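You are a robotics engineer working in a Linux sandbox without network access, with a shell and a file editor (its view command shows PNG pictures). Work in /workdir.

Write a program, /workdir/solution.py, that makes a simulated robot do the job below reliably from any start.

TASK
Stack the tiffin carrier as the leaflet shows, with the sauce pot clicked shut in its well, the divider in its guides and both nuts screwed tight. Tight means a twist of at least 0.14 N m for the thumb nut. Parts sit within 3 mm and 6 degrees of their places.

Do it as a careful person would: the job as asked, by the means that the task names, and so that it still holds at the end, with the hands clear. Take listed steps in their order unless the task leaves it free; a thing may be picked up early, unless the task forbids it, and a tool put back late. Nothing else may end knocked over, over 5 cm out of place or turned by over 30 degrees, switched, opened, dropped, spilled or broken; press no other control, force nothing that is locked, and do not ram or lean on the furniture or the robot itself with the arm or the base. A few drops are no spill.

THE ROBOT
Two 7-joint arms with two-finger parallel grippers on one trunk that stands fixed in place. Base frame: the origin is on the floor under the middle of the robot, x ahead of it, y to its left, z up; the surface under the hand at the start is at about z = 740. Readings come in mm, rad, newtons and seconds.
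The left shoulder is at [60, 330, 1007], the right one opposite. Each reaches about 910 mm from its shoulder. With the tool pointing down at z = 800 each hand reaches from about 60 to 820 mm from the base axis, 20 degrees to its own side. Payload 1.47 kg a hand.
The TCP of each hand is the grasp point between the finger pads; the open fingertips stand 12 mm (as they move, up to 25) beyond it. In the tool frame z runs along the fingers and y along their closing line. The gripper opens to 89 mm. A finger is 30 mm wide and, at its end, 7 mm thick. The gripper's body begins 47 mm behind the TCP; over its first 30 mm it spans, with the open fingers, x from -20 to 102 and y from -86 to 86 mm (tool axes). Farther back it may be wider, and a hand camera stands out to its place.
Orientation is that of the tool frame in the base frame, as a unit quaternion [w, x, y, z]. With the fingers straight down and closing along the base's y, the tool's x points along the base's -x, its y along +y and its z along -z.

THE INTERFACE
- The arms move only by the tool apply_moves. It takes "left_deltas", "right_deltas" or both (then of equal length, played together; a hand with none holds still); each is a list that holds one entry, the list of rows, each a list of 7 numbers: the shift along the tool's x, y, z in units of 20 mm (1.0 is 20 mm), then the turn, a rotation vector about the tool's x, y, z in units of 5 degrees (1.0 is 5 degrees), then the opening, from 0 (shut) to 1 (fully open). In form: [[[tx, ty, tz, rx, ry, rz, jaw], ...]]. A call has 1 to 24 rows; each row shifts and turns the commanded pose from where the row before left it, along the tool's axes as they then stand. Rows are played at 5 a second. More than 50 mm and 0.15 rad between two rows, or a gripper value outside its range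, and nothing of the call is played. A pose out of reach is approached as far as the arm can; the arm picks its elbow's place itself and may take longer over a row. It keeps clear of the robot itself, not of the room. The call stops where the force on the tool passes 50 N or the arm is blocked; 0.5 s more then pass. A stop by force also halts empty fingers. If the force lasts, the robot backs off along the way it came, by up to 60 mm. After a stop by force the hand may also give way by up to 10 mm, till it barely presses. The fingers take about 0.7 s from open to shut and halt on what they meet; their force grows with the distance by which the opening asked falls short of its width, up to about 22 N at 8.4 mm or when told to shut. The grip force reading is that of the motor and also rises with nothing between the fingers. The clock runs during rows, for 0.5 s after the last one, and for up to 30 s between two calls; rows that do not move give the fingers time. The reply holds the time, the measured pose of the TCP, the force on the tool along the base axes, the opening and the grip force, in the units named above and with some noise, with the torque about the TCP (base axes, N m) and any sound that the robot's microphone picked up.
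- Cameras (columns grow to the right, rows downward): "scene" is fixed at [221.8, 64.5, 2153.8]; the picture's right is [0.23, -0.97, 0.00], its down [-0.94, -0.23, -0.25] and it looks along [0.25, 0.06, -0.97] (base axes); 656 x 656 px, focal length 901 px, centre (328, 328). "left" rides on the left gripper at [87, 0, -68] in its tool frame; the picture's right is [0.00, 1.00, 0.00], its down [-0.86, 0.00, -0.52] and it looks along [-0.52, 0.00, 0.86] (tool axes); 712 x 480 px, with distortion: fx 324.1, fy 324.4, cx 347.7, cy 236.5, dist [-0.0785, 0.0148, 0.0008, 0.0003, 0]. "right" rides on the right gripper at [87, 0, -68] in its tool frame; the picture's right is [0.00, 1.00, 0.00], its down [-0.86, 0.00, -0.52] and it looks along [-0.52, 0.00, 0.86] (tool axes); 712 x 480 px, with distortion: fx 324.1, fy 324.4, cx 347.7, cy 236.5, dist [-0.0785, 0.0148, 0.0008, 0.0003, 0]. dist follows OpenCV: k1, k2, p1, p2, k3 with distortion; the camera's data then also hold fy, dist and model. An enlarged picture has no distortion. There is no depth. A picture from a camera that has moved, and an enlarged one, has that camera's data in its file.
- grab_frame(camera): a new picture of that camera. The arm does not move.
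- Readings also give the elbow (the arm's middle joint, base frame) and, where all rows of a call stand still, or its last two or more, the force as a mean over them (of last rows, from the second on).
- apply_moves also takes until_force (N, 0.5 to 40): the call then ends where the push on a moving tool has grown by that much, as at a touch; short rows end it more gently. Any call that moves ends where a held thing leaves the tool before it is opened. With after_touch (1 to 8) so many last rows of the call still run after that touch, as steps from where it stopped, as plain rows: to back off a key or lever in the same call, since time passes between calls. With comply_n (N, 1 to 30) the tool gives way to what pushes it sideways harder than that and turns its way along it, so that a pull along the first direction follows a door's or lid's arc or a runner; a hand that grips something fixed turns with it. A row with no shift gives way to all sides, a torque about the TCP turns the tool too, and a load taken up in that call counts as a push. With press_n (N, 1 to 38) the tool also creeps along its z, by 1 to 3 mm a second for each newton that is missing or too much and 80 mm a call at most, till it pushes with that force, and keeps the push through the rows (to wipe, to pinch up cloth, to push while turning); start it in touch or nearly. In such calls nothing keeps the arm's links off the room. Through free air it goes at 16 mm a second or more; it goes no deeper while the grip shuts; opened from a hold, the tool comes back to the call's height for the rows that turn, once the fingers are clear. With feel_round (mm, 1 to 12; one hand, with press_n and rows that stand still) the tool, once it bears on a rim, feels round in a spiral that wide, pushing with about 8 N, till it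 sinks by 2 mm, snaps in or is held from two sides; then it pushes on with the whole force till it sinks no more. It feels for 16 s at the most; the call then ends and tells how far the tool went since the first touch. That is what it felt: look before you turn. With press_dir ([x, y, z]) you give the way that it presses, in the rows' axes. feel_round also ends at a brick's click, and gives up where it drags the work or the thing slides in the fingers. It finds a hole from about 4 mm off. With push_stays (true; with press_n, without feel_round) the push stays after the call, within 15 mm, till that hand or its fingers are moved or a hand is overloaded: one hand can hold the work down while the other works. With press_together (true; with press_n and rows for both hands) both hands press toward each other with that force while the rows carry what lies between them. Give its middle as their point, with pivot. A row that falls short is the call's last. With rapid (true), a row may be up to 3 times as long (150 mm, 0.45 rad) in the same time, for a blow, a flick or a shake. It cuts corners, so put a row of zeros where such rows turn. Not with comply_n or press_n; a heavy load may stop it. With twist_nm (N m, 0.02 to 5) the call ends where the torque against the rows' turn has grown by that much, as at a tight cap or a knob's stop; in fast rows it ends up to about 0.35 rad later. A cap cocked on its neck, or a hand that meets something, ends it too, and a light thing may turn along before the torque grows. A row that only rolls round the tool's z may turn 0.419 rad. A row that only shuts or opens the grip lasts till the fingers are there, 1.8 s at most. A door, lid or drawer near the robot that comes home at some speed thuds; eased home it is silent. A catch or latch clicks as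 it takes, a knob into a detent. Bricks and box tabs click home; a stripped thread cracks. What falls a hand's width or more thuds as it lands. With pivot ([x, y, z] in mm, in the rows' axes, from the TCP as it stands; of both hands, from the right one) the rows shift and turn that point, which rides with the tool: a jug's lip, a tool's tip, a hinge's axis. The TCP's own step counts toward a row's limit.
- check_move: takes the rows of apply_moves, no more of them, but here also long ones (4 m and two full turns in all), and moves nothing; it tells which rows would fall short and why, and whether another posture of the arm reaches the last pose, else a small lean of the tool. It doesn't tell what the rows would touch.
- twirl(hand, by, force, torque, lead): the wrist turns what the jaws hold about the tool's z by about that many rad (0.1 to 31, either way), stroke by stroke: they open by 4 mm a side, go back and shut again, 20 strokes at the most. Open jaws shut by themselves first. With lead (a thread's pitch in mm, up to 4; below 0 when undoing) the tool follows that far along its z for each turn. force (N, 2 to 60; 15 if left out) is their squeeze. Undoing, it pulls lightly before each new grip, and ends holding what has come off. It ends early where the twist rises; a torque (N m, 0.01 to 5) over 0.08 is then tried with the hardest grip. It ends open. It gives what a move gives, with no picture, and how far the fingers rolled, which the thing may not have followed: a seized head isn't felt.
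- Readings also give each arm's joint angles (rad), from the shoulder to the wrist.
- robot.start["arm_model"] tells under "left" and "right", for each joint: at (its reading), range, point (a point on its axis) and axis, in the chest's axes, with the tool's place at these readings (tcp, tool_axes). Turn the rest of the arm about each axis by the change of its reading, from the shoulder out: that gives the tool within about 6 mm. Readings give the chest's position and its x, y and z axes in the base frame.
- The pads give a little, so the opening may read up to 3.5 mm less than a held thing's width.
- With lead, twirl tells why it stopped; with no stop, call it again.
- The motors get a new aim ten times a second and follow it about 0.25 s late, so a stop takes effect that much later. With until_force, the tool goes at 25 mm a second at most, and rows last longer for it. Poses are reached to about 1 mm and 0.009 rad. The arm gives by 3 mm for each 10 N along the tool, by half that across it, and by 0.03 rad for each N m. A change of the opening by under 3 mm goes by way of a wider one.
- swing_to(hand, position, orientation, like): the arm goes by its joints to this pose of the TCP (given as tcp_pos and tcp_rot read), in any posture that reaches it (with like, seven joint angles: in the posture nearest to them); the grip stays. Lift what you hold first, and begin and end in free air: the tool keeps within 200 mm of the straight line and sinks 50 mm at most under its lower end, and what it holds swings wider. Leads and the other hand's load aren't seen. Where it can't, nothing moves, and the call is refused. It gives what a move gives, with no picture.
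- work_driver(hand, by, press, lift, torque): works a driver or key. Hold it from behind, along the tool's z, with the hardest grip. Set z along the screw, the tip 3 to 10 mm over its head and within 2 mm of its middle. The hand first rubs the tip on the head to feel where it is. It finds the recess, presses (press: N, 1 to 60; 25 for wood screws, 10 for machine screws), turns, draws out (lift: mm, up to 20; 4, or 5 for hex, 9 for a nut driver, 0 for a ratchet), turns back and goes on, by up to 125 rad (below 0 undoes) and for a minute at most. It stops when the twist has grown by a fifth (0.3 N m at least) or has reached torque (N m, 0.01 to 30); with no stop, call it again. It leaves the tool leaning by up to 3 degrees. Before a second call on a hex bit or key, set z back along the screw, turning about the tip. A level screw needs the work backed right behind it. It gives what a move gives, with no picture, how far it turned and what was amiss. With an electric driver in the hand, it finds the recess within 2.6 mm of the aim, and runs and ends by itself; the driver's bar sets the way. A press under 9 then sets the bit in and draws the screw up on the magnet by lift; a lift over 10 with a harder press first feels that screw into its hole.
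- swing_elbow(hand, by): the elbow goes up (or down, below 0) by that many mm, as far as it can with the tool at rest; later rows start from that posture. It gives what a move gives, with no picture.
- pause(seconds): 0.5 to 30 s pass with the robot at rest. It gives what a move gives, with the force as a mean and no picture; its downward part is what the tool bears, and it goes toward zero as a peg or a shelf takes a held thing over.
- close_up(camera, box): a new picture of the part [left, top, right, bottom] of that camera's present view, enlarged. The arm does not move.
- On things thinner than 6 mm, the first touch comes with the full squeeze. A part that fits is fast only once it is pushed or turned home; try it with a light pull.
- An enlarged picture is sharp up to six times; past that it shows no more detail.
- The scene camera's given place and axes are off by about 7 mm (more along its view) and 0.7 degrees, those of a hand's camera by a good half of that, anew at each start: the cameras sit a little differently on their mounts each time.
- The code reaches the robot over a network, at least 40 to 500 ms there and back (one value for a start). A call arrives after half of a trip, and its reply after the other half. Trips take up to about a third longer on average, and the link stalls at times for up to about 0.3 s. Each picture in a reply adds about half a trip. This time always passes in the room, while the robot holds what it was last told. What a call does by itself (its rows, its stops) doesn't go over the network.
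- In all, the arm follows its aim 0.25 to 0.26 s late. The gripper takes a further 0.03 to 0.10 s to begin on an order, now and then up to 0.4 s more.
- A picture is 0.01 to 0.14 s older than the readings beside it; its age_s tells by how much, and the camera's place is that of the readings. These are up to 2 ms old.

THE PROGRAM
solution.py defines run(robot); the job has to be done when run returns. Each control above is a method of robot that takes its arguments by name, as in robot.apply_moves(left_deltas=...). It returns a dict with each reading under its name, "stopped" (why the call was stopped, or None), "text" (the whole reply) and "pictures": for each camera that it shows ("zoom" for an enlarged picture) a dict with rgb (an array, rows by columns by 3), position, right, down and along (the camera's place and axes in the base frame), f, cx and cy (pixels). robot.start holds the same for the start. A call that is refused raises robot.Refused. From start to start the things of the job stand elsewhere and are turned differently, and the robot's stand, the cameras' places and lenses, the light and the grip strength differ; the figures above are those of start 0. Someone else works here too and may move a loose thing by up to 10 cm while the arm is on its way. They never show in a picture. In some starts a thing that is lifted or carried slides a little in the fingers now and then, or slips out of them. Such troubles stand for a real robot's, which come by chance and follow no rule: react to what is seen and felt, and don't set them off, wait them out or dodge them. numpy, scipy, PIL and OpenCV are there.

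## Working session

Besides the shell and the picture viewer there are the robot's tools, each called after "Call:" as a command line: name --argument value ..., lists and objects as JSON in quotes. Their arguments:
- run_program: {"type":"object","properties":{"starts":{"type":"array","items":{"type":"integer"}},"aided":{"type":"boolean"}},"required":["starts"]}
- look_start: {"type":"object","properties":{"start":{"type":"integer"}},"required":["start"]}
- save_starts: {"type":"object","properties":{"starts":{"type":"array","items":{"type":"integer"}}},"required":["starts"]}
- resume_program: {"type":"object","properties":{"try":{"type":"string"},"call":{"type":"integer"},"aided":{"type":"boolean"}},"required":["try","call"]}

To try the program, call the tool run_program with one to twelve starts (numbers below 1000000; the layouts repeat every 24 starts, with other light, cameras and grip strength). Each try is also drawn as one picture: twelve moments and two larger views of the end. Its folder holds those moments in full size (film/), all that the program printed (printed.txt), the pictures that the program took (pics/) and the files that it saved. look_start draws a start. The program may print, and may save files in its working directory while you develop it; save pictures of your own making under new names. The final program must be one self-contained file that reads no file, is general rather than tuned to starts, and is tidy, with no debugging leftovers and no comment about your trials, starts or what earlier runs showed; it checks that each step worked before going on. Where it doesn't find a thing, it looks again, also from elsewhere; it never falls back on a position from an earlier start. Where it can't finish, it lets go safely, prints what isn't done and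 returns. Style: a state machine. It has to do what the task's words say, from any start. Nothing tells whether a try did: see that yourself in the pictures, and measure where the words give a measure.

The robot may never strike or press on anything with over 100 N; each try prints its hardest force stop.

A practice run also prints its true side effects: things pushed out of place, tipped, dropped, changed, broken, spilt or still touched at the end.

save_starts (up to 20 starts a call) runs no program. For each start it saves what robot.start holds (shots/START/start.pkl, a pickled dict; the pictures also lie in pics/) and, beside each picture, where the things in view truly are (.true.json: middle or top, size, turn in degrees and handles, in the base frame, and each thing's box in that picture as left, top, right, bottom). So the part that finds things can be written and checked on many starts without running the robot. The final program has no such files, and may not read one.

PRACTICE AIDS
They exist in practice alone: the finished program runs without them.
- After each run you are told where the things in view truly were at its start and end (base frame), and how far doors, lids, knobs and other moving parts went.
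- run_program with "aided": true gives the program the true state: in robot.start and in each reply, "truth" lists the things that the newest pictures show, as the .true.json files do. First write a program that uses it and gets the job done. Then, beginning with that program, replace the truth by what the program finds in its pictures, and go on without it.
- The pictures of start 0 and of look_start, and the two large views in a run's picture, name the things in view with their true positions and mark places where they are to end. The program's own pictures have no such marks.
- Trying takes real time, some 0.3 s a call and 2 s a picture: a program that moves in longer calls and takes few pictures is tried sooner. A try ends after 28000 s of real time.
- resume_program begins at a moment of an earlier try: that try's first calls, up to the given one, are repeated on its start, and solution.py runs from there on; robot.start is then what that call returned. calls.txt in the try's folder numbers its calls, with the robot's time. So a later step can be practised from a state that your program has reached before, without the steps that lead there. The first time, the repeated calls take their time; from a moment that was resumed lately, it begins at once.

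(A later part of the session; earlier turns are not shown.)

```bash
cd /workdir; cat src/f_plan.py src/g_job.py
```

```text
# ------------------------------------------------------------------------------------ planning

@dataclass
class Pick:
    """A way to take a part: by which arm, with which grip, and where the tool sits on the part.

    `tip` is how the closing fingers tip the part, and `relayed` whether it has to be set down
    nearer and taken anew before it can go onto the carrier.
    """
    arm: Arm
    grip: Grip
    on_part: np.ndarray
    tip: np.ndarray
    relayed: bool = False

    @property
    def opening(self):
        return min(self.grip.width + 2 * self.grip.margin, FULL_OPENING)

    def hover(self, place, back=55.0):
        tool = place @ self.on_part @ pose((0, 0, -back))
        while self.arm.linkage.stretch(tool) > LONGEST_REACH - 6 and back > 0:
            tool = shifted(tool, 3 * unit((self.arm.linkage.shoulder - tool[:3, 3]) * [1, 1, 0]))
            back -= 3
        return tool

    def room_at(self, place):
        """The least gap round the open hand on its way down to the part; -inf if it is out of reach."""
        tool = place @ self.on_part
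        if self.arm.posture(tool) is None:
            return -np.inf
        column = self.arm.column(self.hover(place))
        if self.arm.posture(column[0]) is None or self.arm.posture(column[-1]) is None:
            return -np.inf
        way = [between(tool, column[0], share) for share in (0, 0.25, 0.5, 0.75)] + column
        return self.arm.room.clearance(way, hand_balls(self.opening))


def ease(arm, tool):
    """How comfortable a pose is for the arm: away from full stretch and from its wrist's stop."""
    joints = arm.posture(tool)
    if joints is None:
        return -np.inf
    return -max(0, arm.linkage.stretch(tool) - 600) / 8 - 3 * max(0, abs(joints[6]) - 2.2) - 0.3 * abs(joints[6])


def best_pick(arm, place, grips, lean=0.0, skew=0.0, spare=5.0):
    """The roomiest and easiest pick that leans by `lean` along the pads and `skew` across them, or None.

    It leaves `spare` mm round the hand and of the arm's reach.
    """
    rated = []
    for grip, roll in itertools.product(grips, {skew, -skew}):
        tip = pose((0, 0, 6)) @ pose(rotation=turn(X_AXIS * roll)) @ pose((0, 0, -6))
        for pick in (Pick(arm, grip, tip @ on_part, tip) for on_part in grip.tools(lean)):
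            gap = pick.room_at(place)
            if gap > spare and arm.linkage.stretch(place @ pick.on_part) < LONGEST_REACH - spare:
                rated.append((ease(arm, place @ pick.on_part) + min(gap, 15), pick))
    return max(rated, key=lambda entry: entry[0])[1] if rated else None


def picks(left, right, kind, place):
    """The ways to take a part, the plainest first.

    The divider does not stand by itself, so the left hand leans as far as it must to take it.
    """
    if kind is DIVIDER:
        tries = [(left, kind.grips, lean, skew, False) for skew in (0, 2, 4, 6, 9, 12, 16) for lean in (0, 10, 20, 30)]
    else:
        tries = [(left, kind.grips[:1], 0, 0, False)]
        tries += [(arm, kind.grips, lean, 0, True) for lean in range(0, 55, 10) for arm in (left, right)]
    for spare, (arm, grips, lean, skew, relayed) in itertools.product((4.0, 0.0), tries):
        pick = best_pick(arm, place, grips, lean * DEG, skew * DEG, spare)
        if pick is not None:
            pick.relayed = relayed
            yield pick


def free_place(pick, assembler, kind, place):
    """A spot near `place` where this pick can set the part down and the assembling arm can take it."""
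    points = grid_points((380, 720), (-160, 420 if pick.arm is assembler else 80), TABLE_Z, 20).reshape(-1, 3)
    width = assembler.room.free_round(points) - min(kind.radius, 60)
    span = np.linalg.norm((points - assembler.linkage.shoulder)[:, :2], axis=1)
    merit = np.minimum(width, 45) - np.linalg.norm(points - place[:3, 3], axis=1) / 10
    merit[(width < 10) | (span > 660)] = -np.inf
    for index in np.argsort(-merit)[:min(60, np.isfinite(merit).sum())]:
        for swerve in (0, 25, -25, 50, -50, 90, -90):
            target = level_pose(points[index], yaw_of(place) + swerve * DEG)
            if (assembler.room.free_round(moved(target, kind.outline)).min() > 10 and pick.room_at(target) > 6
                    and best_pick(assembler, target, kind.grips[:1])):
                return target
    return None


def seats(step, base):
    """All poses at which a step's part sits right on the thing at `base`."""
    middle = moved(level_pose(base[:3, 3], yaw_of(base)), [step.x, 0, 0])
    turns = np.arange(24) * 15 * DEG if step.kind.round else (0, np.pi)
    return [level_pose([*middle[:2], TABLE_Z + step.z], yaw_of(base) + step.yaw + extra) for extra in turns]


def over_posts(seat, load):
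    """The tool's pose that holds its load straight over a seat, clear of the posts."""
    return raised(seat, TABLE_Z + POST_TOP + 14 - seat[2, 3]) @ inverse(load.hold)


def best_seat(arm, step, base):
    """The seat that leaves the hand most room beside the posts."""
    rated = []
    for seat in seats(step, base):
        tool, top = seat @ inverse(arm.load.hold), over_posts(seat, arm.load)
        comfort = min(ease(arm, tool), ease(arm, top))
        if comfort > -np.inf:
            way = [between(tool, top, share) for share in np.linspace(0, 1, 12)]
            gap = np.inf if step.kind is NUT else arm.room.clearance(
                way, hand_balls(arm.load.width + RELEASE), loose=False, lowest_pillar=TABLE_Z + POST_TOP - 1)
            if gap > 1:
                rated.append((comfort + min(gap, 15), seat))
    if not rated:
        raise Trouble(f'the hand cannot bring the {step.kind.name} to its seat')
    return max(rated, key=lambda entry: entry[0])[1]


def lookout(arm, top, edges, base):
    """The pose near `top` from which most of the model at `base` shows past the hand's load."""
    rated = []
    for back, aside in itertools.product((0, 45, 90), (0, -60, 60, -120, 120)):
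        tool = shifted(top, -back * unit(top[:3, 0] * [1, 1, 0]) + aside * top[:3, 1] * [1, 1, 0])
        view = View(arm.camera.shot, tool @ arm.camera.mount, tool=tool, opening=arm.width)
        view.hide(moved(tool @ arm.load.hold, arm.load.kind.outline))
        share = view.shows(edge_points(edges, base, view.eye), 12).mean()
        rated.append((share - np.hypot(back, aside) / 1500, tool))
    for _, tool in sorted(rated, key=lambda entry: -entry[0]):
        if arm.can_be_at(tool, 8):
            return tool
    raise Trouble('the hand finds no place to look at the carrier from')


def likeliest(points):
    """One point for each cluster of sightings, the most often seen first."""
    clusters = []
    for point in points:
        near = [cluster for cluster in clusters if np.linalg.norm(cluster[0] - point) < 30]
        if near:
            near[0].append(point)
        else:
            clusters.append([point])
    return [np.mean(cluster, 0) for cluster in sorted(clusters, key=len, reverse=True)]


# ------------------------------------------------------------------------------- state machine

STATIONS = [np.array([x, y, TABLE_Z])
            for x, y in ((620, 330), (520, 60), (700, -85), (740, 180), (430, 330), (420, -60))]
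TRIES_PER_STEP = 6


class State(Enum):
    SURVEY = auto()
    CALIBRATE = auto()
    FIND_CARRIER = auto()
    FIND_PART = auto()
    PICK = auto()
    SET_DOWN = auto()
    ALIGN = auto()
    INSERT = auto()
    SCREW = auto()
    CHECK = auto()
    RECOVER = auto()
    FINISH = auto()
    DONE = auto()


class Job:
    """The state machine. Each state is a method that returns the next state."""

    def __init__(self, robot):
        self.room = Room()
        self.readings = Readings(robot.start)
        self.left, self.right = (Arm(robot, side, self.readings, self.room) for side in ('left', 'right'))
        self.arm = self.left
        self.sighted = {}
        self.stacked = []
        self.frame = self.place = self.pick = self.spot = self.seat = None
        self.troubles = 0
        self.state = State.SURVEY

    @property
    def step(self):
        return STEPS[len(self.stacked)]

    def run(self):
        while self.state is not State.DONE:
            try:
                self.state = getattr(self, 'state_' + self.state.name.lower())()
            except Trouble as trouble:
                print(f'{self.state.name}: {trouble}')
                self.troubles += 1
                if self.state is State.FINISH:
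                    self.state = State.DONE
                else:
                    self.state = State.RECOVER if self.troubles < TRIES_PER_STEP else State.FINISH
        for step in STEPS[len(self.stacked):]:
            print(f'Not done: the {step.kind.name}')

    def use(self, arm):
        if arm is not self.arm:
            self.arm.park()
            self.arm = arm

    # ---- looking

    def look_down(self, point, distance=380):
        self.arm.travel(self.arm.viewpoint(point, distance))
        view = self.arm.camera.wide()
        self.room.note([view], (point, 0.6 * distance))
        return view

    def measure(self, kind, guess, slack, edges=None):
        """The exact pose of a part that stands level near `guess`, or None if it isn't there."""
        camera, edges = self.arm.camera, edges or kind.edges
        view = camera.of(edges, guess, slack + 4)
        place, agreement = fit([view], edges, guess, on_table(kind, slack))
        if not camera.calibrated:
            fine = freedom(np.eye(3), (5, 5, 5), (0.02, 0.02, 0.02))
            agreement = fit([view], edges, place, freedom(np.eye(3), (2, 2, 6)), fine)[1]
        if kind in TINS and tin_colour(view, place) not in (kind, None):
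            return None
        return place if agreement > 0.55 else None

    def sight(self, view, kind):
        if kind is FRAME and self.stacked:
            return spot_carrier(view, self.top_tin[2, 3])
        places = spot(view, kind, self.sighted.get(kind, ()))
        return [place for place in places if kind is FRAME or self.room.is_open_table(place[:3, 3])]

    def locate(self, kind, edges=None):
        """Look where a part was last seen, then all over the table; return its pose and the view."""
        for point in [*self.sighted[kind], *STATIONS]:
            view = self.look_down(point)
            for rough in sorted(self.sight(view, kind), key=lambda place: np.linalg.norm(place[:3, 3] - point)):
                if np.linalg.norm(rough[:3, 3] - point) > 40:
                    point, view = rough[:3, 3], self.look_down(rough[:3, 3])
                place = self.measure(kind, rough, 10, edges)
                if place is not None:
                    self.note_sighting(kind, place[:3, 3])
                    return place, view
        raise Trouble(f'the {kind.name} is nowhere to be seen')

    def forget_sighting(self, kind, point):
        self.sighted[kind] = [other for other in self.sighted[kind] if np.linalg.norm(other - point) > 30]

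    def note_sighting(self, kind, point):
        self.forget_sighting(kind, point)
        self.sighted[kind].insert(0, point)

    # ---- the carrier

    @property
    def top_tin(self):
        return [place for kind, place in self.stacked if kind in TINS][-1]

    def set_frame(self, frame):
        """Take over a new pose of the frame; what is stacked on it has moved along."""
        if self.stacked:
            frame = level_pose(frame[:3, 3], yaw_of(self.frame) + wrap(yaw_of(frame) - yaw_of(self.frame), np.pi))
            self.stacked = [(kind, frame @ inverse(self.frame) @ place) for kind, place in self.stacked]
        self.frame = frame
        self.note_sighting(FRAME, frame[:3, 3])
        self.room.set_carrier(frame, self.stacked)

    def posts(self, eye):
        """The edges of the posts where they stand out of the stack."""
        tops = [place[2, 3] - TABLE_Z + (BAR_TOP if kind is HANDLE else TIN_HEIGHT + 4)
                for kind, place in self.stacked if kind in (*TINS, HANDLE)]
        bare = [step.x for step in STEPS[len(self.stacked):] if step.kind is NUT]
        return post_edges(eye, max([28, *tops]) + 2, bare)

    def carrier_edges(self, eye):
        if not self.stacked:
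            return frame_edges(eye)
        ears = self.top_tin[2, 3] - TABLE_Z + EAR_TOP
        return self.posts(eye) + [edge for side in (-1, 1) for edge in lug(side, 61, 80, 11, ears, holed=False)]

    def base(self):
        """The model and the pose of the thing that this step's part goes onto."""
        if self.step.onto is FRAME:
            return self.posts, self.frame
        return self.step.onto.edges, next(place for kind, place in self.stacked if kind is self.step.onto)

    # ---- the part in the fingers

    def read_hold(self, view, kind, guess, slack):
        """The part's pose in the tool's frame as the picture has it, and how well the edges agree."""
        loose = freedom(view.tool, (slack, 0, slack), (0, 0.02 * slack, 0))
        fine = freedom(view.tool, (2, 0.3, 2), (0.01, 0.04, 0.01))
        place, agreement = fit([view], kind.edges, view.tool @ guess, loose, fine, view.tool[:3, 3])
        return inverse(view.tool) @ place, agreement

    def take_hold(self, kind, place):
        """Measure how the fingers hold a part while it still stands on the table."""
        view = self.arm.camera.of(kind.edges, place, 8)
        place, agreement = fit([view], kind.edges, place, on_table(kind, 4))
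        if agreement < 0.45:
            raise Trouble(f'the {kind.name} does not sit in the fingers as planned')
        hold = inverse(view.tool) @ place
        self.arm.load = Load(kind, hold, self.read_hold(view, kind, hold, 1)[0], self.arm.width)

    def check_hold(self):
        """Look whether the part has slid in the fingers, and take that over."""
        arm, load = self.arm, self.arm.load
        view = arm.camera.of(load.kind.edges, arm.tool @ load.seen, 10)
        if not arm.holds_load:
            raise Trouble(f'the {load.kind.name} has left the fingers')
        seen, agreement = self.read_hold(view, load.kind, load.seen, 3)
        if agreement < 0.8:
            seen, agreement = max((seen, agreement), self.read_hold(view, load.kind, load.seen, 12),
                                  key=lambda reading: reading[1])
        if agreement < 0.4:
            raise Trouble(f'the {load.kind.name} does not show in the fingers')
        slide = moved(seen, load.kind.outline) - moved(load.seen, load.kind.outline)
        if np.linalg.norm(slide, axis=1).max() > 1.0:
            load.hold, load.seen = seen @ inverse(load.seen) @ load.hold, seen

    def let_go(self, spare):
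        arm = self.arm
        arm.grip(arm.load.width + spare)
        arm.load = None
        arm.glide(arm.aim @ pose((0, 0, -45)), step=12)

    def over_seat(self, height):
        return raised(self.seat, height) @ inverse(self.arm.load.hold)

    @property
    def height(self):
        """How far the part in the fingers is over its seat."""
        return (self.arm.tool @ self.arm.load.hold)[2, 3] - self.seat[2, 3]

    # ---- states

    def state_survey(self):
        self.room.find_wall(self.left.camera.view(self.left.camera.shot))
        self.right.park()
        self.left.park()
        views = [self.look_down(point, 400) for point in STATIONS[:3]]
        self.room.find_leaflet(views)
        self.room.note(views)
        self.sighted = {kind: likeliest([rough[:3, 3] for view in views for rough in self.sight(view, kind)])
                        for kind in {FRAME, *(step.kind for step in STEPS)}}
        self.set_frame(self.locate(FRAME)[0])
        return State.CALIBRATE

    def state_calibrate(self):
        for arm, kind in ((self.left, GREEN_TIN), (self.right, PINK_TIN)):
            if not arm.camera.calibrated:
                self.use(self.left)
                tin = self.locate(kind)[0]
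                self.use(arm)
                arm.calibrate_camera(tin)
        return State.FIND_CARRIER

    def state_find_carrier(self):
        self.use(self.left)
        self.set_frame(self.locate(FRAME, self.carrier_edges)[0])
        return State.FIND_PART

    def state_find_part(self):
        self.use(self.left)
        kind = self.step.kind
        self.place, view = self.locate(kind)
        if view.share(moved(self.frame, ring(50, 0)), 'table') > 0.3:
            raise Trouble('the carrier has been moved')
        self.room.clear(kind, self.place, view)
        for self.pick in picks(self.left, self.right, kind, self.place):
            if not self.pick.relayed:
                return State.PICK
            self.spot = free_place(self.pick, self.left, kind, self.place)
            if self.spot is not None:
                self.room.clear(kind, self.place, self.look_down(self.spot[:3, 3]))
                self.spot = free_place(self.pick, self.left, kind, self.place)
            if self.spot is not None:
                return State.PICK
        raise Trouble(f'the {kind.name} is out of reach')

    def state_pick(self):
        arm, pick, kind = self.pick.arm, self.pick, self.step.kind
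        self.use(arm)
        arm.grip(pick.opening)
        arm.travel(pick.hover(self.place))
        place = self.measure(kind, self.place, 4)
        if place is None:
            raise Trouble(f'the {kind.name} is no longer where it was')
        tool = place @ pick.on_part
        arm.glide(tool @ pose((0, 0, -35)), step=15)
        if arm.lower(tool, 5, 6):
            raise Trouble(f'the fingers met something beside the {kind.name}')
        arm.grip(0)
        if not -4 < arm.width - pick.grip.width < 2 + 30 * tilt_of(pick.tip) or arm.width < 1:
            raise Trouble(f'the fingers closed to {arm.width} mm on the {kind.name}')
        self.take_hold(kind, place @ pick.tip)
        self.forget_sighting(kind, place[:3, 3])
        arm.glide(shifted(arm.aim, 25 * (place @ pick.tip)[:3, 2]), step=8)
        return State.SET_DOWN if pick.relayed else State.ALIGN

    def state_set_down(self):
        arm, load = self.arm, self.arm.load
        arm.travel(raised(self.spot, 60) @ inverse(load.hold))
        self.check_hold()
        tool = self.spot @ inverse(load.hold)
        if arm.lower(raised(tool, 6), 5, 5):
            raise Trouble(f'something stands where the {load.kind.name} is to be set down')
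        arm.lower(raised(tool, -4), 1, 2)
        self.note_sighting(load.kind, self.spot[:3, 3])
        self.let_go(2 * self.pick.grip.margin)
        return State.FIND_PART if self.pick.relayed else State.FIND_CARRIER

    def state_align(self):
        arm, step = self.arm, self.step
        edges, base = self.base()
        seat = best_seat(arm, step, base)
        arm.travel(lookout(arm, over_posts(seat, arm.load), edges, base))
        self.check_hold()
        view = arm.camera.of(edges, base, 8)
        view.hide(moved(view.tool @ arm.load.hold, step.kind.outline))
        base, agreement = fit([view], edges, base, on_table(step.onto, 3))
        if agreement < 0.4:
            raise Trouble(f'the {step.onto.name} is not where it was')
        if step.onto is FRAME:
            self.set_frame(base)
        self.seat = min(seats(step, base), key=lambda other: abs(wrap(yaw_of(other) - yaw_of(seat))))
        arm.glide(over_posts(self.seat, arm.load))
        return State.INSERT

    def state_insert(self):
        arm, step = self.arm, self.step
        snaps = self.readings.snaps
        arm.glide(self.over_seat(min(step.entry + 25, POST_TOP + 14 - step.z)), self.over_seat(step.entry + 8), step=15)
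        self.check_hold()
        arm.glide(self.over_seat(step.entry + 4), step=4)
        touched = arm.lower(self.over_seat(step.entry - 5), 1, 3)
        print('entry', touched, self.height - step.entry, self.height)
        if step.kind is NUT:
            return State.SCREW
        if step.entry > 12:
            touched = arm.lower(self.over_seat(8), 4, 8, comply_n=2)
            print('slide', touched, self.height)
        touched = arm.lower(self.over_seat(-8), 1, step.push)
        arm.rest()
        print('seated at', touched, self.height, 'snaps', self.readings.snaps - snaps)
        arm.camera.wide()
        if self.height > 7 or not touched:
            raise Trouble(f'the {step.kind.name} did not go down to its seat')
        self.let_go(RELEASE)
        return State.CHECK

    def state_screw(self):
        arm = self.arm
        arm.camera.wide()
        arm.call('twirl', hand=arm.side, by=6.0, force=15, torque=0.2, lead=1.0)
        arm.camera.wide()
        return State.FINISH

    def state_check(self):
        arm, kind = self.arm, self.step.kind
        arm.glide(raised(arm.tool, 25), step=15)
        view = arm.camera.of(kind.edges, self.seat, 10)
        fine = freedom(np.eye(3), (2, 2, 4), (0.03, 0.03, 0 if kind.round else 0.03))
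        place, agreement = fit([view], kind.edges, self.seat, freedom(np.eye(3), (3, 3, 5)), fine)
        self.stacked.append((kind, place))
        self.set_frame(self.frame)
        self.troubles = 0
        return State.FIND_PART if len(self.stacked) < len(STEPS) else State.FINISH

    def state_recover(self):
        """Get the hand free and empty, so that the step can begin anew."""
        arm = self.arm
        arm.rest()
        if arm.holds_load:
            arm.rise()
            self.spot = free_place(self.pick, self.left, arm.load.kind, self.place)
            if self.spot is None:
                raise Trouble(f'there is no free spot to set the {arm.load.kind.name} down')
            return State.SET_DOWN
        arm.load = None
        arm.grip(max(arm.opening, arm.width + RELEASE))
        arm.rise()
        if self.frame is None:
            return State.SURVEY
        return State.FIND_CARRIER if self.right.camera.calibrated else State.CALIBRATE

    def state_finish(self):
        if self.arm.load is None:
            self.arm.park()
        return State.DONE


def run(robot):
    Job(robot).run()
```

```bash
cd /workdir; cat dev/harness.py dev/ov.py dev/log.sh dev/sh.py dev/ld.py dev/lj.py dev/fake.py
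```

```text
# ================================================================ development harness
import re, sys, pickle, time, traceback, os, io
np.set_printoptions(precision=2, suppress=True, linewidth=200)
NAMES={'tiffin frame':FRAME,'green tiffin tin':GREEN_TIN,'yellow tiffin tin':YELLOW_TIN,'pink tiffin tin':PINK_TIN,'divider':DIVIDER,'sauce pot':POT,'sauce pot stopper':STOPPER,'tiffin lid':LID,'tiffin handle':HANDLE,'thumb nut':NUT}
class Spy:
    def __init__(s, robot): s.r=robot; s.start=robot.start; s.Refused=robot.Refused; s.n=0; s.truth=None; s.side='left'; s.pic=0
    def __getattr__(s, name):
        f=getattr(s.r,name)
        def g(**k):
            s.n+=1
            try: r=f(**k)
            except s.r.Refused as e: print(f'  #{s.n} {name} REFUSED',e,{a:b for a,b in k.items() if 'deltas' not in a}); raise
            side=k.get('hand') or k.get('camera') or ('right' if 'right_deltas' in k else 'left' if 'left_deltas' in k else s.side); s.side=side
            if 'truth' in r: s.truth=r['truth']
            if name in('grab_frame','close_up'): print(f'  #{s.n} {name} {k.get("box","")}'); s.pic=s.n; return r
            rows=k.get(side+'_deltas',[[]])[0]; opt={a:b for a,b in k.items() if a not in('hand','position','orientation','like','seconds') and 'deltas' not in a}
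            known=('t:','left_','right_','chest','left joints allow','right joints allow')
            extra=' | '.join(l for l in r['text'].split('\n') if l and not l.startswith(known))
            extra=re.sub(r' \((left|right) hand\)','',extra); extra=re.sub(r'the force on the tool changed by as much as was asked[^|]*','TOUCH ',extra)
            if side+'_tcp_pos' in r:
                print(f'  #{s.n} {r["t"]:.0f}s {name[:5]}{len(rows) or ""} {side[0]} {r[side+"_tcp_pos"]} w{r[side+"_width"]} F{r.get(side+"_mean force",r[side+"_wrist_force"])} M{r[side+"_ft_torque"]} {opt or ""} {extra[:400]}')
            else: print(f'  #{s.n} {name} {r["text"][:400]}')
            return r
        return g
class Saver(pickle.Pickler):
    def persistent_id(s,o):
        if isinstance(o,Spy): return ('robot',0)
        if isinstance(o,State): return ('state',o.name)
        if isinstance(o,Step): return ('step',STEPS.index(o))
        if isinstance(o,(Kind,type)) or callable(o):
            for n,v in globals().items():
                if v is o and (isinstance(o,Kind) or getattr(o,'__module__',None)==Job.__module__): return ('global',n)
class Loader(pickle.Unpickler):
    def persistent_load(s,p):
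        return SPY if p[0]=='robot' else State[p[1]] if p[0]=='state' else STEPS[p[1]] if p[0]=='step' else globals()[p[1]]
_view_init=View.__init__
def _vi(s,shot,*a,**k): _view_init(s,shot,*a,**k); s.shot=shot; s.n=SPY.pic if SPY else 0
View.__init__=_vi; SPY=None; QUIET=[0]
_fit=fit
def true_of(kind,near):
    ts=[t for t in (SPY.truth or []) if NAMES.get(t['name']) is kind] if not isinstance(SPY.truth,dict) else [t for t in SPY.truth['things'] if NAMES.get(t['name']) is kind]
    return min(ts,key=lambda t:np.linalg.norm(np.array(t['centre'][:2])-near[:2])) if ts else None
def fit(views,edges,guess,loose,fine=None,origin=None):
    place,ag=_fit(views,edges,guess,loose,fine,origin)
    if QUIET[0]: return place,ag
    who=sys._getframe(1).f_code.co_name; name=getattr(edges,'__name__','posts').replace('<lambda>','posts')
    d=inverse(guess)@place
    print(f' FIT {who} {name} #{views[-1].n} at {place[:3,3]} yaw {yaw_of(place)/DEG:.1f} tilt {tilt_of(place)/DEG:.1f} moved {place[:3,3]-guess[:3,3]} {rotvec_of(d)/DEG} agree {ag:.2f}')
    if PICTURES:
        for v in views:
            cv2.imwrite(f'f{v.n:04d}_{who}_{name}.jpg',overlay(v,[(edges,place)],v.shot['rgb']))
            keep=dict(shot={k:x for k,x in v.shot.items() if k!='rgb'},camera=v.camera,scale=v.scale,neutral=v.neutral,tool=v.tool,mask=np.packbits(v.mask),guess=guess,place=place,loose=loose,fine=fine,origin=origin,edges=name,who=who,n=v.n)
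            FITS.append(keep)
    return place,ag
FITS=[]; T0=time.time()
_calibrate=calibrate
def calibrate(views,tin):
    m0=inverse(views[0].tool)@views[0].camera; QUIET[0]=1
    try: ag=_calibrate(views,tin)
    finally: QUIET[0]=0
    d=inverse(m0)@inverse(views[0].tool)@views[0].camera
    print(f' CAL {len(views)} views agree {ag:.2f} shift {d[:3,3]} turn {rotvec_of(d)/DEG} scale {views[0].scale:.4f}'); return ag
_spot=spot
def spot(view,kind,*a,**k):
    f=_spot(view,kind,*a,**k); print(f' SPOT #{view.n} {kind.name}:',' '.join(f'{p[:2,3].round()}' for p in f)); return f
def dump_room(job):
    r=job.room; im=np.full(r.taken.shape+(3,),230,np.uint8); im[r.taken]=(60,60,60); im[r.gap_to_tall<0]=(0,0,200); im[:,r.cells[0,:,1]>=r.wall_y]=(200,100,0)
    cv2.imwrite(f'room{SPY.n:04d}.png',cv2.resize(im[::-1,::-1],None,fx=2,fy=2,interpolation=cv2.INTER_NEAREST))
def _wrap_state(name):
    f=getattr(Job,name)
    def g(job):
        SPY.t0=time.time()
        print(f'== {name} step {len(job.stacked)} call {SPY.n} real {time.time()-T0:.0f}')
        if SAVE:
            with open(f's{SPY.n}.pkl','wb') as o: Saver(o).dump(job)
        if name in('state_pick','state_calibrate'): dump_room(job)
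        if name=='state_pick': p=job.pick; print(' PICK',p.arm.side,'lean',round(np.arccos(-p.on_part[2,2])/DEG),'skew',round(tilt_of(p.tip)/DEG),'at',(job.place@p.on_part)[:3,3],'heading',round(yaw_of(job.place@p.on_part)/DEG),'gap',round(p.room_at(job.place),1),'relay',job.spot[:2,3] if p.relayed else None)
        if STOP and STOP(job): return State.DONE
        try: return f(job)
        except Trouble as e: print('!! TROUBLE',name,e); raise
    setattr(Job,name,g)
for _n in [n for n in vars(Job) if n.startswith('state_')]: _wrap_state(_n)
def run(robot):
    global SPY
    real=sys.stdout; sys.stdout=open('out.txt','w',buffering=1); SPY=Spy(robot)
    try:
        if RESUME:
            job=Loader(open(RESUME,'rb')).load(); SPY.n=int(os.path.basename(RESUME)[1:-4])
            for a in(job.left,job.right): a.at_rest=False
            job.left.rest()
        else: job=Job(SPY)
        (EXPERIMENT or Job.run)(job)
    except Exception: traceback.print_exc(file=sys.stdout); print(traceback.format_exc()[-300:],file=real)
    finally:
        pickle.dump(FITS,open('fits.pkl','wb')); sys.stdout=real
        print(''.join(l for l in open('out.txt') if l.startswith(('!!','Not done')))[-600:])
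def overlay(view, items, raw=None, zoom=1):
    img=np.clip((view.rgb if raw is None else np.asarray(raw,np.float32))*1.6,0,255).astype(np.uint8)[:,:,::-1].copy()
    if zoom!=1: img=cv2.resize(img,None,fx=zoom,fy=zoom,interpolation=cv2.INTER_CUBIC)
    for n,(edges,place) in enumerate(items):
        pts=edges if isinstance(edges,np.ndarray) else np.vstack([g.points for g in edges(moved(inverse(place),view.eye))])
        for u in (view.project(moved(place,pts))+0.5)*zoom-0.5:
            if np.all(np.abs(u)<5000): cv2.circle(img,(int(round(u[0]*8)),int(round(u[1]*8))),8,[(0,0,255),(0,255,0),(255,128,0),(0,255,255)][n%4],-1,cv2.LINE_AA,3)
    return img
def sheet(imgs,name,cols=2,w=None):
    if w: imgs=[cv2.resize(i,(w,int(i.shape[0]*w/i.shape[1])),interpolation=cv2.INTER_AREA) for i in imgs]
    H=max(i.shape[0] for i in imgs); W=max(i.shape[1] for i in imgs)
    rows=-(-len(imgs)//cols); S=np.zeros((rows*H,cols*W,3),np.uint8)
    for k,i in enumerate(imgs): S[k//cols*H:k//cols*H+i.shape[0],k%cols*W:k%cols*W+i.shape[1]]=i
    cv2.imwrite(name,S)
def dims(pairs, edges, reach=0.7, names=None):
    """pairs: (view, place). For each edge group the outward and z offset that fits best."""
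    n=len(edges(moved(inverse(pairs[0][1]),pairs[0][0].eye)))
    for g in range(n):
        A=[];b=[]
        for v,P in pairs:
            E=edges(moved(inverse(P),v.eye))
            if g>=len(E): continue
            e=E[g]; tr=Trace(v,lambda eye:[e],P,2*reach)
            if not len(tr.points): continue
            off,w=edge_rows(tr,reach)
            keep=v.shows(moved(P,e.points),6); out=(e.outward@P[:3,:3].T)[keep]
            g1=((v.project(tr.points+1e-2*out)-tr.pixels)*tr.normals).sum(1)/1e-2
            g2=((v.project(tr.points+1e-2*P[:3,2])-tr.pixels)*tr.normals).sum(1)/1e-2
            A.append(np.c_[g1,g2]*w[:,None]); b.append(off*w)
        if not A: continue
        A=np.vstack(A); b=np.concatenate(b); x=np.linalg.lstsq(np.vstack([A,0.5*np.eye(2)]),np.r_[b,0,0],rcond=None)[0]
        print(g,np.round(e.points.mean(0),1),'out %.2f dz %.2f'%tuple(x),'rms %.2f'%np.sqrt(np.mean((A@x-b)**2)),len(b))
#!/bin/bash
# log.sh RUN[:START] [FROM [TO]] : compact log
r=${1%%:*}; s=${1#*:}; [ "$s" = "$1" ] && s='*'
f=$(ls -d /workdir/runs/$(printf %03d $r)_start$s | head -1)/out.txt
awk -v a=${2:-0} -v b=${3:-99999} '{ if (match($0,/^  #[0-9]+/)) n=substr($0,4,RLENGTH-3)+0; if (n>=a && n<=b) print }' $f | grep -v -E "grab_frame|close_up" | cut -c1-${W:-230}
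import sys,cv2,numpy as np,glob
exec(open('/workdir/dev/ov.py').read()+open('/workdir/dev/runs.py').read())
run=rundir(sys.argv[1]); pm=picmap(run); ims=[]; cols=2; w=None
for a in sys.argv[2:]:
    if a[0]=='c': cols=int(a[1:]); continue
    if a[0]=='w': w=int(a[1:]); continue
    if a[0]=='@': run=rundir(a[1:]); pm=picmap(run); continue
    raw=a[0]=='r'; n=int(a.lstrip('r'))
    f=[] if raw else sorted(glob.glob(f'{run}/f{n:04d}_*.jpg'))
    if f: i=cv2.imread(f[-1])
    else: i=cv2.imread(pm[n]); i=np.clip(i*1.35,0,255).astype(np.uint8)
    cv2.putText(i,a,(5,20),0,0.7,(255,0,255),2); ims.append(i)
sheet(ims,'/workdir/dev/o.png',cols,w)
import pickle,time,sys,glob
exec(''.join(open(f).read() for f in sorted(glob.glob('/workdir/src/*.py')))+open('/workdir/dev/ov.py').read()+open('/workdir/dev/runs.py').read())
np.set_printoptions(precision=2,suppress=True,linewidth=180)
def mkview(d,rgb=None):
    shot=dict(d['shot']); 
    if rgb is not None: shot['rgb']=rgb
    v=View(shot,d['camera'],d['scale'],d['neutral']); v.tool=d['tool']; v.shot=shot; v.n=d['n']
    if 'mask' in d: v.mask=np.unpackbits(d['mask'])[:v.mask.size].reshape(v.mask.shape)
    return v
def fits(n):
    run=rundir(n); pm=picmap(run); out={}
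    for d in pickle.load(open(run+'/fits.pkl','rb')):
        d['load']=lambda d=d: mkview(d,cv2.imread(pm[d['n']])[:,:,::-1]); out[d['n']]=d
    return out
# exec after ld.py: loadjob(path)
class _L(pickle.Unpickler):
    def persistent_load(s,p): return None if p[0]=='robot' else State[p[1]] if p[0]=='state' else STEPS[p[1]] if p[0]=='step' else globals()[p[1]]
def loadjob(path): return _L(open(path,'rb')).load()
def truth(n):
    d=json.load(open(glob.glob(f'/workdir/shots/{n}/pics/*scene.true.json')[0])); out={}
    for f in glob.glob(f'/workdir/shots/{n}/pics/*.true.json'):
        for t in json.load(open(f))['things']: out[(t['name'],tuple(t['centre']))]=t
    return list(out.values())
import json
"""Kinematic stand-in: ideal arm, truth instead of vision. python3 dev/fake.py [starts]"""
exec(open('/workdir/dev/ld.py').read()+open('/workdir/dev/lj.py').read())
import io,contextlib,traceback
NAMES={'tiffin frame':FRAME,'green tiffin tin':GREEN_TIN,'yellow tiffin tin':YELLOW_TIN,'pink tiffin tin':PINK_TIN,'divider':DIVIDER,'sauce pot':POT,'sauce pot stopper':STOPPER,'tiffin lid':LID,'tiffin handle':HANDLE,'thumb nut':NUT}
class Refused(Exception): pass
class Fake:
    Refused=Refused
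    def __init__(s,n,jitter=0):
        s.start=pickle.load(open(f'/workdir/shots/{n}/start.pkl','rb')); s.v=dict(s.start); s.v['text']=''; s.v['stopped']=None; s.t=0; s.calls=0; s.pics=0; s.held=None; s.notes=[]
        s.things=[]
        for t in truth(n):
            k=NAMES.get(t['name']) or Kind(t['name'],'',None,((0,25,t['size'][2]),) if 'holder' not in t['name'] else ((-20,24,16),(20,24,16)))
            s.things.append([k,level_pose([*t['centre'][:2],t['foot_top_z'][0]],t['yaw']*DEG)])
        s.small=np.zeros((8,8,3),np.uint8)
    def arm(s,side): return s.job.left if side=='left' else s.job.right
    def put(s,side,T,q):
        s.v=dict(s.v); s.v[side+'_tcp_pos']=T[:3,3]; s.v[side+'_tcp_rot']=np.roll(Rotation.from_matrix(T[:3,:3]).as_quat(),1); s.v[side+'_joint angles']=q; s.v['stopped']=None
        if s.held: s.held[0][1]=T@s.held[1]
    def pause(s,seconds): s.t+=seconds+.6; s.calls+=1; s.v=dict(s.v,stopped=None); return s.v
    def swing_to(s,hand,position,orientation,like):
        s.t+=4; s.calls+=1; s.put(hand,pose(position,Rotation.from_quat(np.roll(orientation,-1)).as_matrix()),np.array(like)); return s.v
    def twirl(s,**k): s.t+=30; s.v=dict(s.v); s.v['left_width']=33; s.held=None; s.v['stopped']='the twist rose'; return s.v
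    def apply_moves(s,left_deltas=None,right_deltas=None,until_force=None,**k):
        side='left' if left_deltas else 'right'; a=s.arm(side); T=a.tool; q=a.reading('joint angles'); s.calls+=1; s.t+=.8; stop=None
        for r in (left_deltas or right_deltas)[0]:
            s.t+=.2; T=T@pose(np.array(r[:3])*20,turn(np.array(r[3:6])*5*DEG))
            assert np.linalg.norm(r[:3])*20<=50 and np.linalg.norm(r[3:6])*5*DEG<=.15
            if until_force and s.held:
                floor=s.job.seat[2,3]+(s.job.step.entry-2)*(s.held[0][0] is NUT) if s.job.state is State.INSERT else TABLE_Z
                z=(T@s.held[1])[2,3]
                if z<floor: T=raised(T,floor-z); stop='touch'; break
            if np.any(r[:6]):
                p=a.posture(T)
                if p is None: s.notes.append(f'unreachable row {s.job.state.name} {s.job.step.kind.name} {T[:3,3].round()} stretch {a.linkage.stretch(T):.0f}')
                else: q=p
        s.put(side,T,q); w=r[6]*89
        if w==0 and not s.held and s.job.state is State.PICK:
            th=min((t for t in s.things if t[0] is s.job.step.kind),key=lambda t:np.linalg.norm(t[1][:3,3]-T[:3,3])); th[1]=th[1]@s.job.pick.tip; s.held=(th,inverse(T)@th[1],s.job.pick.grip.width)
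        if w>0: s.held=None
        s.v[side+'_width']=s.held[2] if s.held else w; s.v['stopped']=stop; return s.v
    def grab_frame(s,camera): s.pics+=1; return {'pictures':{camera:s.start['pictures'][camera]}}
    def close_up(s,camera,box): s.pics+=1; return {'pictures':{'zoom':s.start['pictures'][camera]}}
_table=Room._table
def fake_table(room,view):
    if R.job.state is State.SURVEY and R.calls==0: return _table(room,view)
    c=room.cells; seen=view.shows(c); free=(c[...,1]<room.wall_y)&~((c[...,0]>850)&(c[...,1]>-20))
    for k,P in R.things:
        if R.held and R.held[0][1] is P: continue
        for x,r,top in k.bulk:
            for z in np.linspace(0,top,max(2,int(top/10))):
                m=moved(P,[x,0,z]); sc=(view.eye[2]-TABLE_Z)/(view.eye[2]-m[2]); free&=np.linalg.norm(c-(view.eye+sc*(m-view.eye)),axis=-1)>sc*r
    return seen,seen&free
Room._table=fake_table
def spot(view,kind,expected=()): return [P for k,P in R.things if k is kind and P[2,3]<746 and view.shows(moved(P,[[0,0,10]]),20)[0]]
def spot_carrier(view,top): return spot(view,FRAME)
def fit(views,edges,guess,*a): return guess,1.0
def calibrate(views,tin): R.notes.append(f'cal{len(views)}') if len(views)<6 else 0; return 1.0
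def tin_colour(*a): return None
View.share=lambda *a:0.0
def go(n,mod=None):
    global R
    R=Fake(n)
    if mod: mod(R)
    job=R.job=Job(R); log=[]
    sp=Job.state_pick
    def pick():
        p=job.pick; T=job.place@p.on_part; lean=round(np.arccos(-p.on_part[2,2])/DEG)
        if p.relayed or lean or p.room_at(job.place)<8: log.append(f"{job.step.kind.name}:{p.arm.side[0]}{lean}"+(f"s{tilt_of(p.tip)/DEG:.0f}" if tilt_of(p.tip) else '')+('R' if p.relayed else '')+f"g{p.room_at(job.place):.0f}")
        return sp(job)
    job.state_pick=pick
    def screw(): job.let_go(8); return State.CHECK
    job.state_screw=screw
    out=io.StringIO(); t=time.process_time()
    with contextlib.redirect_stdout(out):
        try: job.run()
        except Exception: print('X:',traceback.format_exc())
    bad=[l for l in out.getvalue().splitlines() if not l.startswith(('entry','slide','seated'))]
    print(n,f'done {len(job.stacked)} t{R.t:.0f} calls {R.calls} pics {R.pics} cpu {time.process_time()-t:.0f}',' '.join(log)); 
    for l in list(dict.fromkeys(bad))[:14]+list(dict.fromkeys(R.notes))[:4]: print('      ',l)
    sys.stdout.flush()
if __name__=='__main__':
    for n in map(int,sys.argv[1:]): go(n)
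```

```bash
cd /workdir; python3 - <<'E'
import json,glob
d=json.load(open(glob.glob('shots/0/pics/*scene.true.json')[0]))
print({k:v for k,v in d.items() if k!='things'})
for t in d['things']: print(t)
E
cat dev/runs.py; ls runs/012_start12 | head -30; cat runs/012_start12/printed.txt | head; ls pics dev/*.png
```

```text
{'time_s': 0.0}
{'name': 'tiffin frame', 'centre': [605.0, 175.0, 832.0], 'size': [162.0, 120.0, 184.0], 'yaw': -86.0, 'tilt': 0, 'foot_top_z': [740.0, 924.0], 'box': [252, 264, 353, 343]}
{'name': 'green tiffin tin', 'centre': [427.0, 404.0, 762.0], 'size': [160.0, 113.0, 45.0], 'yaw': -100.0, 'tilt': 0, 'foot_top_z': [740.0, 785.0], 'box': [99, 344, 182, 414]}
{'name': 'yellow tiffin tin', 'centre': [774.0, 336.0, 762.0], 'size': [160.0, 113.0, 45.0], 'yaw': -87.0, 'tilt': 0, 'foot_top_z': [740.0, 785.0], 'box': [183, 151, 281, 222]}
{'name': 'pink tiffin tin', 'centre': [547.0, -111.0, 762.0], 'size': [160.0, 113.0, 45.0], 'yaw': -106.0, 'tilt': 0, 'foot_top_z': [740.0, 785.0], 'box': [425, 347, 435, 355]}
{'name': 'divider', 'centre': [715.0, 97.0, 761.0], 'size': [98.0, 3.0, 34.0], 'yaw': -91.0, 'tilt': 0, 'foot_top_z': [744.0, 778.0], 'box': [336, 241, 395, 263]}
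{'name': 'sauce pot', 'centre': [785.0, 88.0, 752.0], 'size': [36.0, 36.0, 25.0], 'yaw': -12.0, 'tilt': 0, 'foot_top_z': [740.0, 765.0], 'box': [368, 203, 390, 229]}
{'name': 'tiffin lid', 'centre': [715.0, -46.0, 752.0], 'size': [112.0, 112.0, 24.0], 'yaw': -97.0, 'tilt': 0, 'foot_top_z': [740.0, 764.0], 'box': [415, 242, 483, 307]}
{'name': 'tiffin handle', 'centre': [766.0, -169.0, 761.0], 'size': [162.0, 24.0, 43.0], 'yaw': 16.0, 'tilt': 0, 'foot_top_z': [740.0, 783.0], 'box': [515, 216, 540, 310]}
{'name': 'sauce pot stopper', 'centre': [471.0, 110.0, 747.0], 'size': [36.0, 36.0, 15.0], 'yaw': 154.0, 'tilt': 0, 'foot_top_z': [740.0, 755.0], 'box': [312, 383, 334, 406]}
{'name': 'thumb nut', 'centre': [534.0, 293.0, 748.0], 'size': [25.0, 25.0, 17.0], 'yaw': -172.0, 'tilt': 0, 'foot_top_z': [740.0, 757.0], 'box': [213, 322, 229, 339]}
{'name': 'thumb nut', 'centre': [596.0, 349.0, 748.0], 'size': [25.0, 25.0, 17.0], 'yaw': -76.0, 'tilt': 0, 'foot_top_z': [740.0, 757.0], 'box': [189, 279, 206, 295]}
{'name': 'pink hood', 'centre': [560.0, -255.0, 763.0], 'size': [48.0, 48.0, 46.0], 'yaw': -90.0, 'tilt': 0, 'foot_top_z': [740.0, 786.0]}
{'name': 'teal hood', 'centre': [645.0, -255.0, 763.0], 'size': [48.0, 48.0, 46.0], 'yaw': -90.0, 'tilt': 0, 'foot_top_z': [740.0, 786.0], 'box': [551, 326, 585, 358]}
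{'name': 'divider holder', 'centre': [715.0, 97.0, 748.0], 'size': [70.0, 40.0, 16.0], 'yaw': -91.0, 'tilt': 0, 'foot_top_z': [740.0, 756.0], 'box': [341, 239, 387, 272]}
{'name': 'pink collar', 'centre': [560.0, -340.0, 749.0], 'size': [49.0, 49.0, 19.0], 'yaw': -90.0, 'tilt': 0, 'foot_top_z': [740.0, 759.0], 'box': [599, 389, 627, 420]}
{'name': 'yellow hood', 'centre': [730.0, -255.0, 763.0], 'size': [48.0, 48.0, 46.0], 'yaw': -90.0, 'tilt': 0, 'foot_top_z': [740.0, 786.0], 'box': [559, 276, 593, 309]}
import glob,re,os
def rundir(n):
    r,_,s=str(n).partition(':'); return glob.glob(f'/workdir/runs/{int(r):03d}_start{s or "*"}')[0]
def picmap(run):
    calls=[int(m.group(1)) for l in open(run+'/out.txt') if (m:=re.match(r'  #(\d+) (grab_frame|close_up)',l)) and 'REFUSED' not in l]
    files=sorted(glob.glob(run+'/pics/*.png'),key=lambda f:int(os.path.basename(f).split('_')[0]))
    files=[f for f in files if not os.path.basename(f).startswith('000')]
    return dict(zip(calls[::-1],files[::-1]))
calls.txt
f0018_measure_frame_edges.jpg
f0024_measure_tin_edges.jpg
f0055_measure_tin_edges.jpg
f0089_measure_carrier_edges.jpg
f0095_measure_tin_edges.jpg
f0101_measure_tin_edges.jpg
f0106_read_hold_tin_edges.jpg
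f0106_take_hold_tin_edges.jpg
f0112_read_hold_tin_edges.jpg
f0113_state_align_posts.jpg
f0117_read_hold_tin_edges.jpg
f0129_state_check_tin_edges.jpg
f0136_measure_pot_edges.jpg
f0145_measure_pot_edges.jpg
f0150_read_hold_pot_edges.jpg
f0150_take_hold_pot_edges.jpg
f0156_read_hold_pot_edges.jpg
f0157_state_align_tin_edges.jpg
f0161_read_hold_pot_edges.jpg
f0171_state_check_pot_edges.jpg
f0177_measure_stopper_edges.jpg
f0183_measure_stopper_edges.jpg
f0188_read_hold_stopper_edges.jpg
f0188_take_hold_stopper_edges.jpg
f0194_read_hold_stopper_edges.jpg
f0195_state_align_pot_edges.jpg
f0199_read_hold_stopper_edges.jpg
f0209_state_check_stopper_edges.jpg
f0215_measure_tin_edges.jpg
!! TROUBLE state_pick the fingers closed to 70.9 mm on the handle
!! TROUBLE state_pick the fingers closed to 70.9 mm on the handle
!! TROUBLE state_pick the fingers closed to 70.8 mm on the handle
!! TROUBLE state_pick the fingers closed to 70.8 mm on the handle
!! TROUBLE state_pick the fingers closed to 70.8 mm on the handle
!! TROUBLE state_pick the fingers closed to 71.0 mm on the handle
Not done: the handle
Not done: the nut
Not done: the nut

dev/o.png
dev/o2.png

pics:
```

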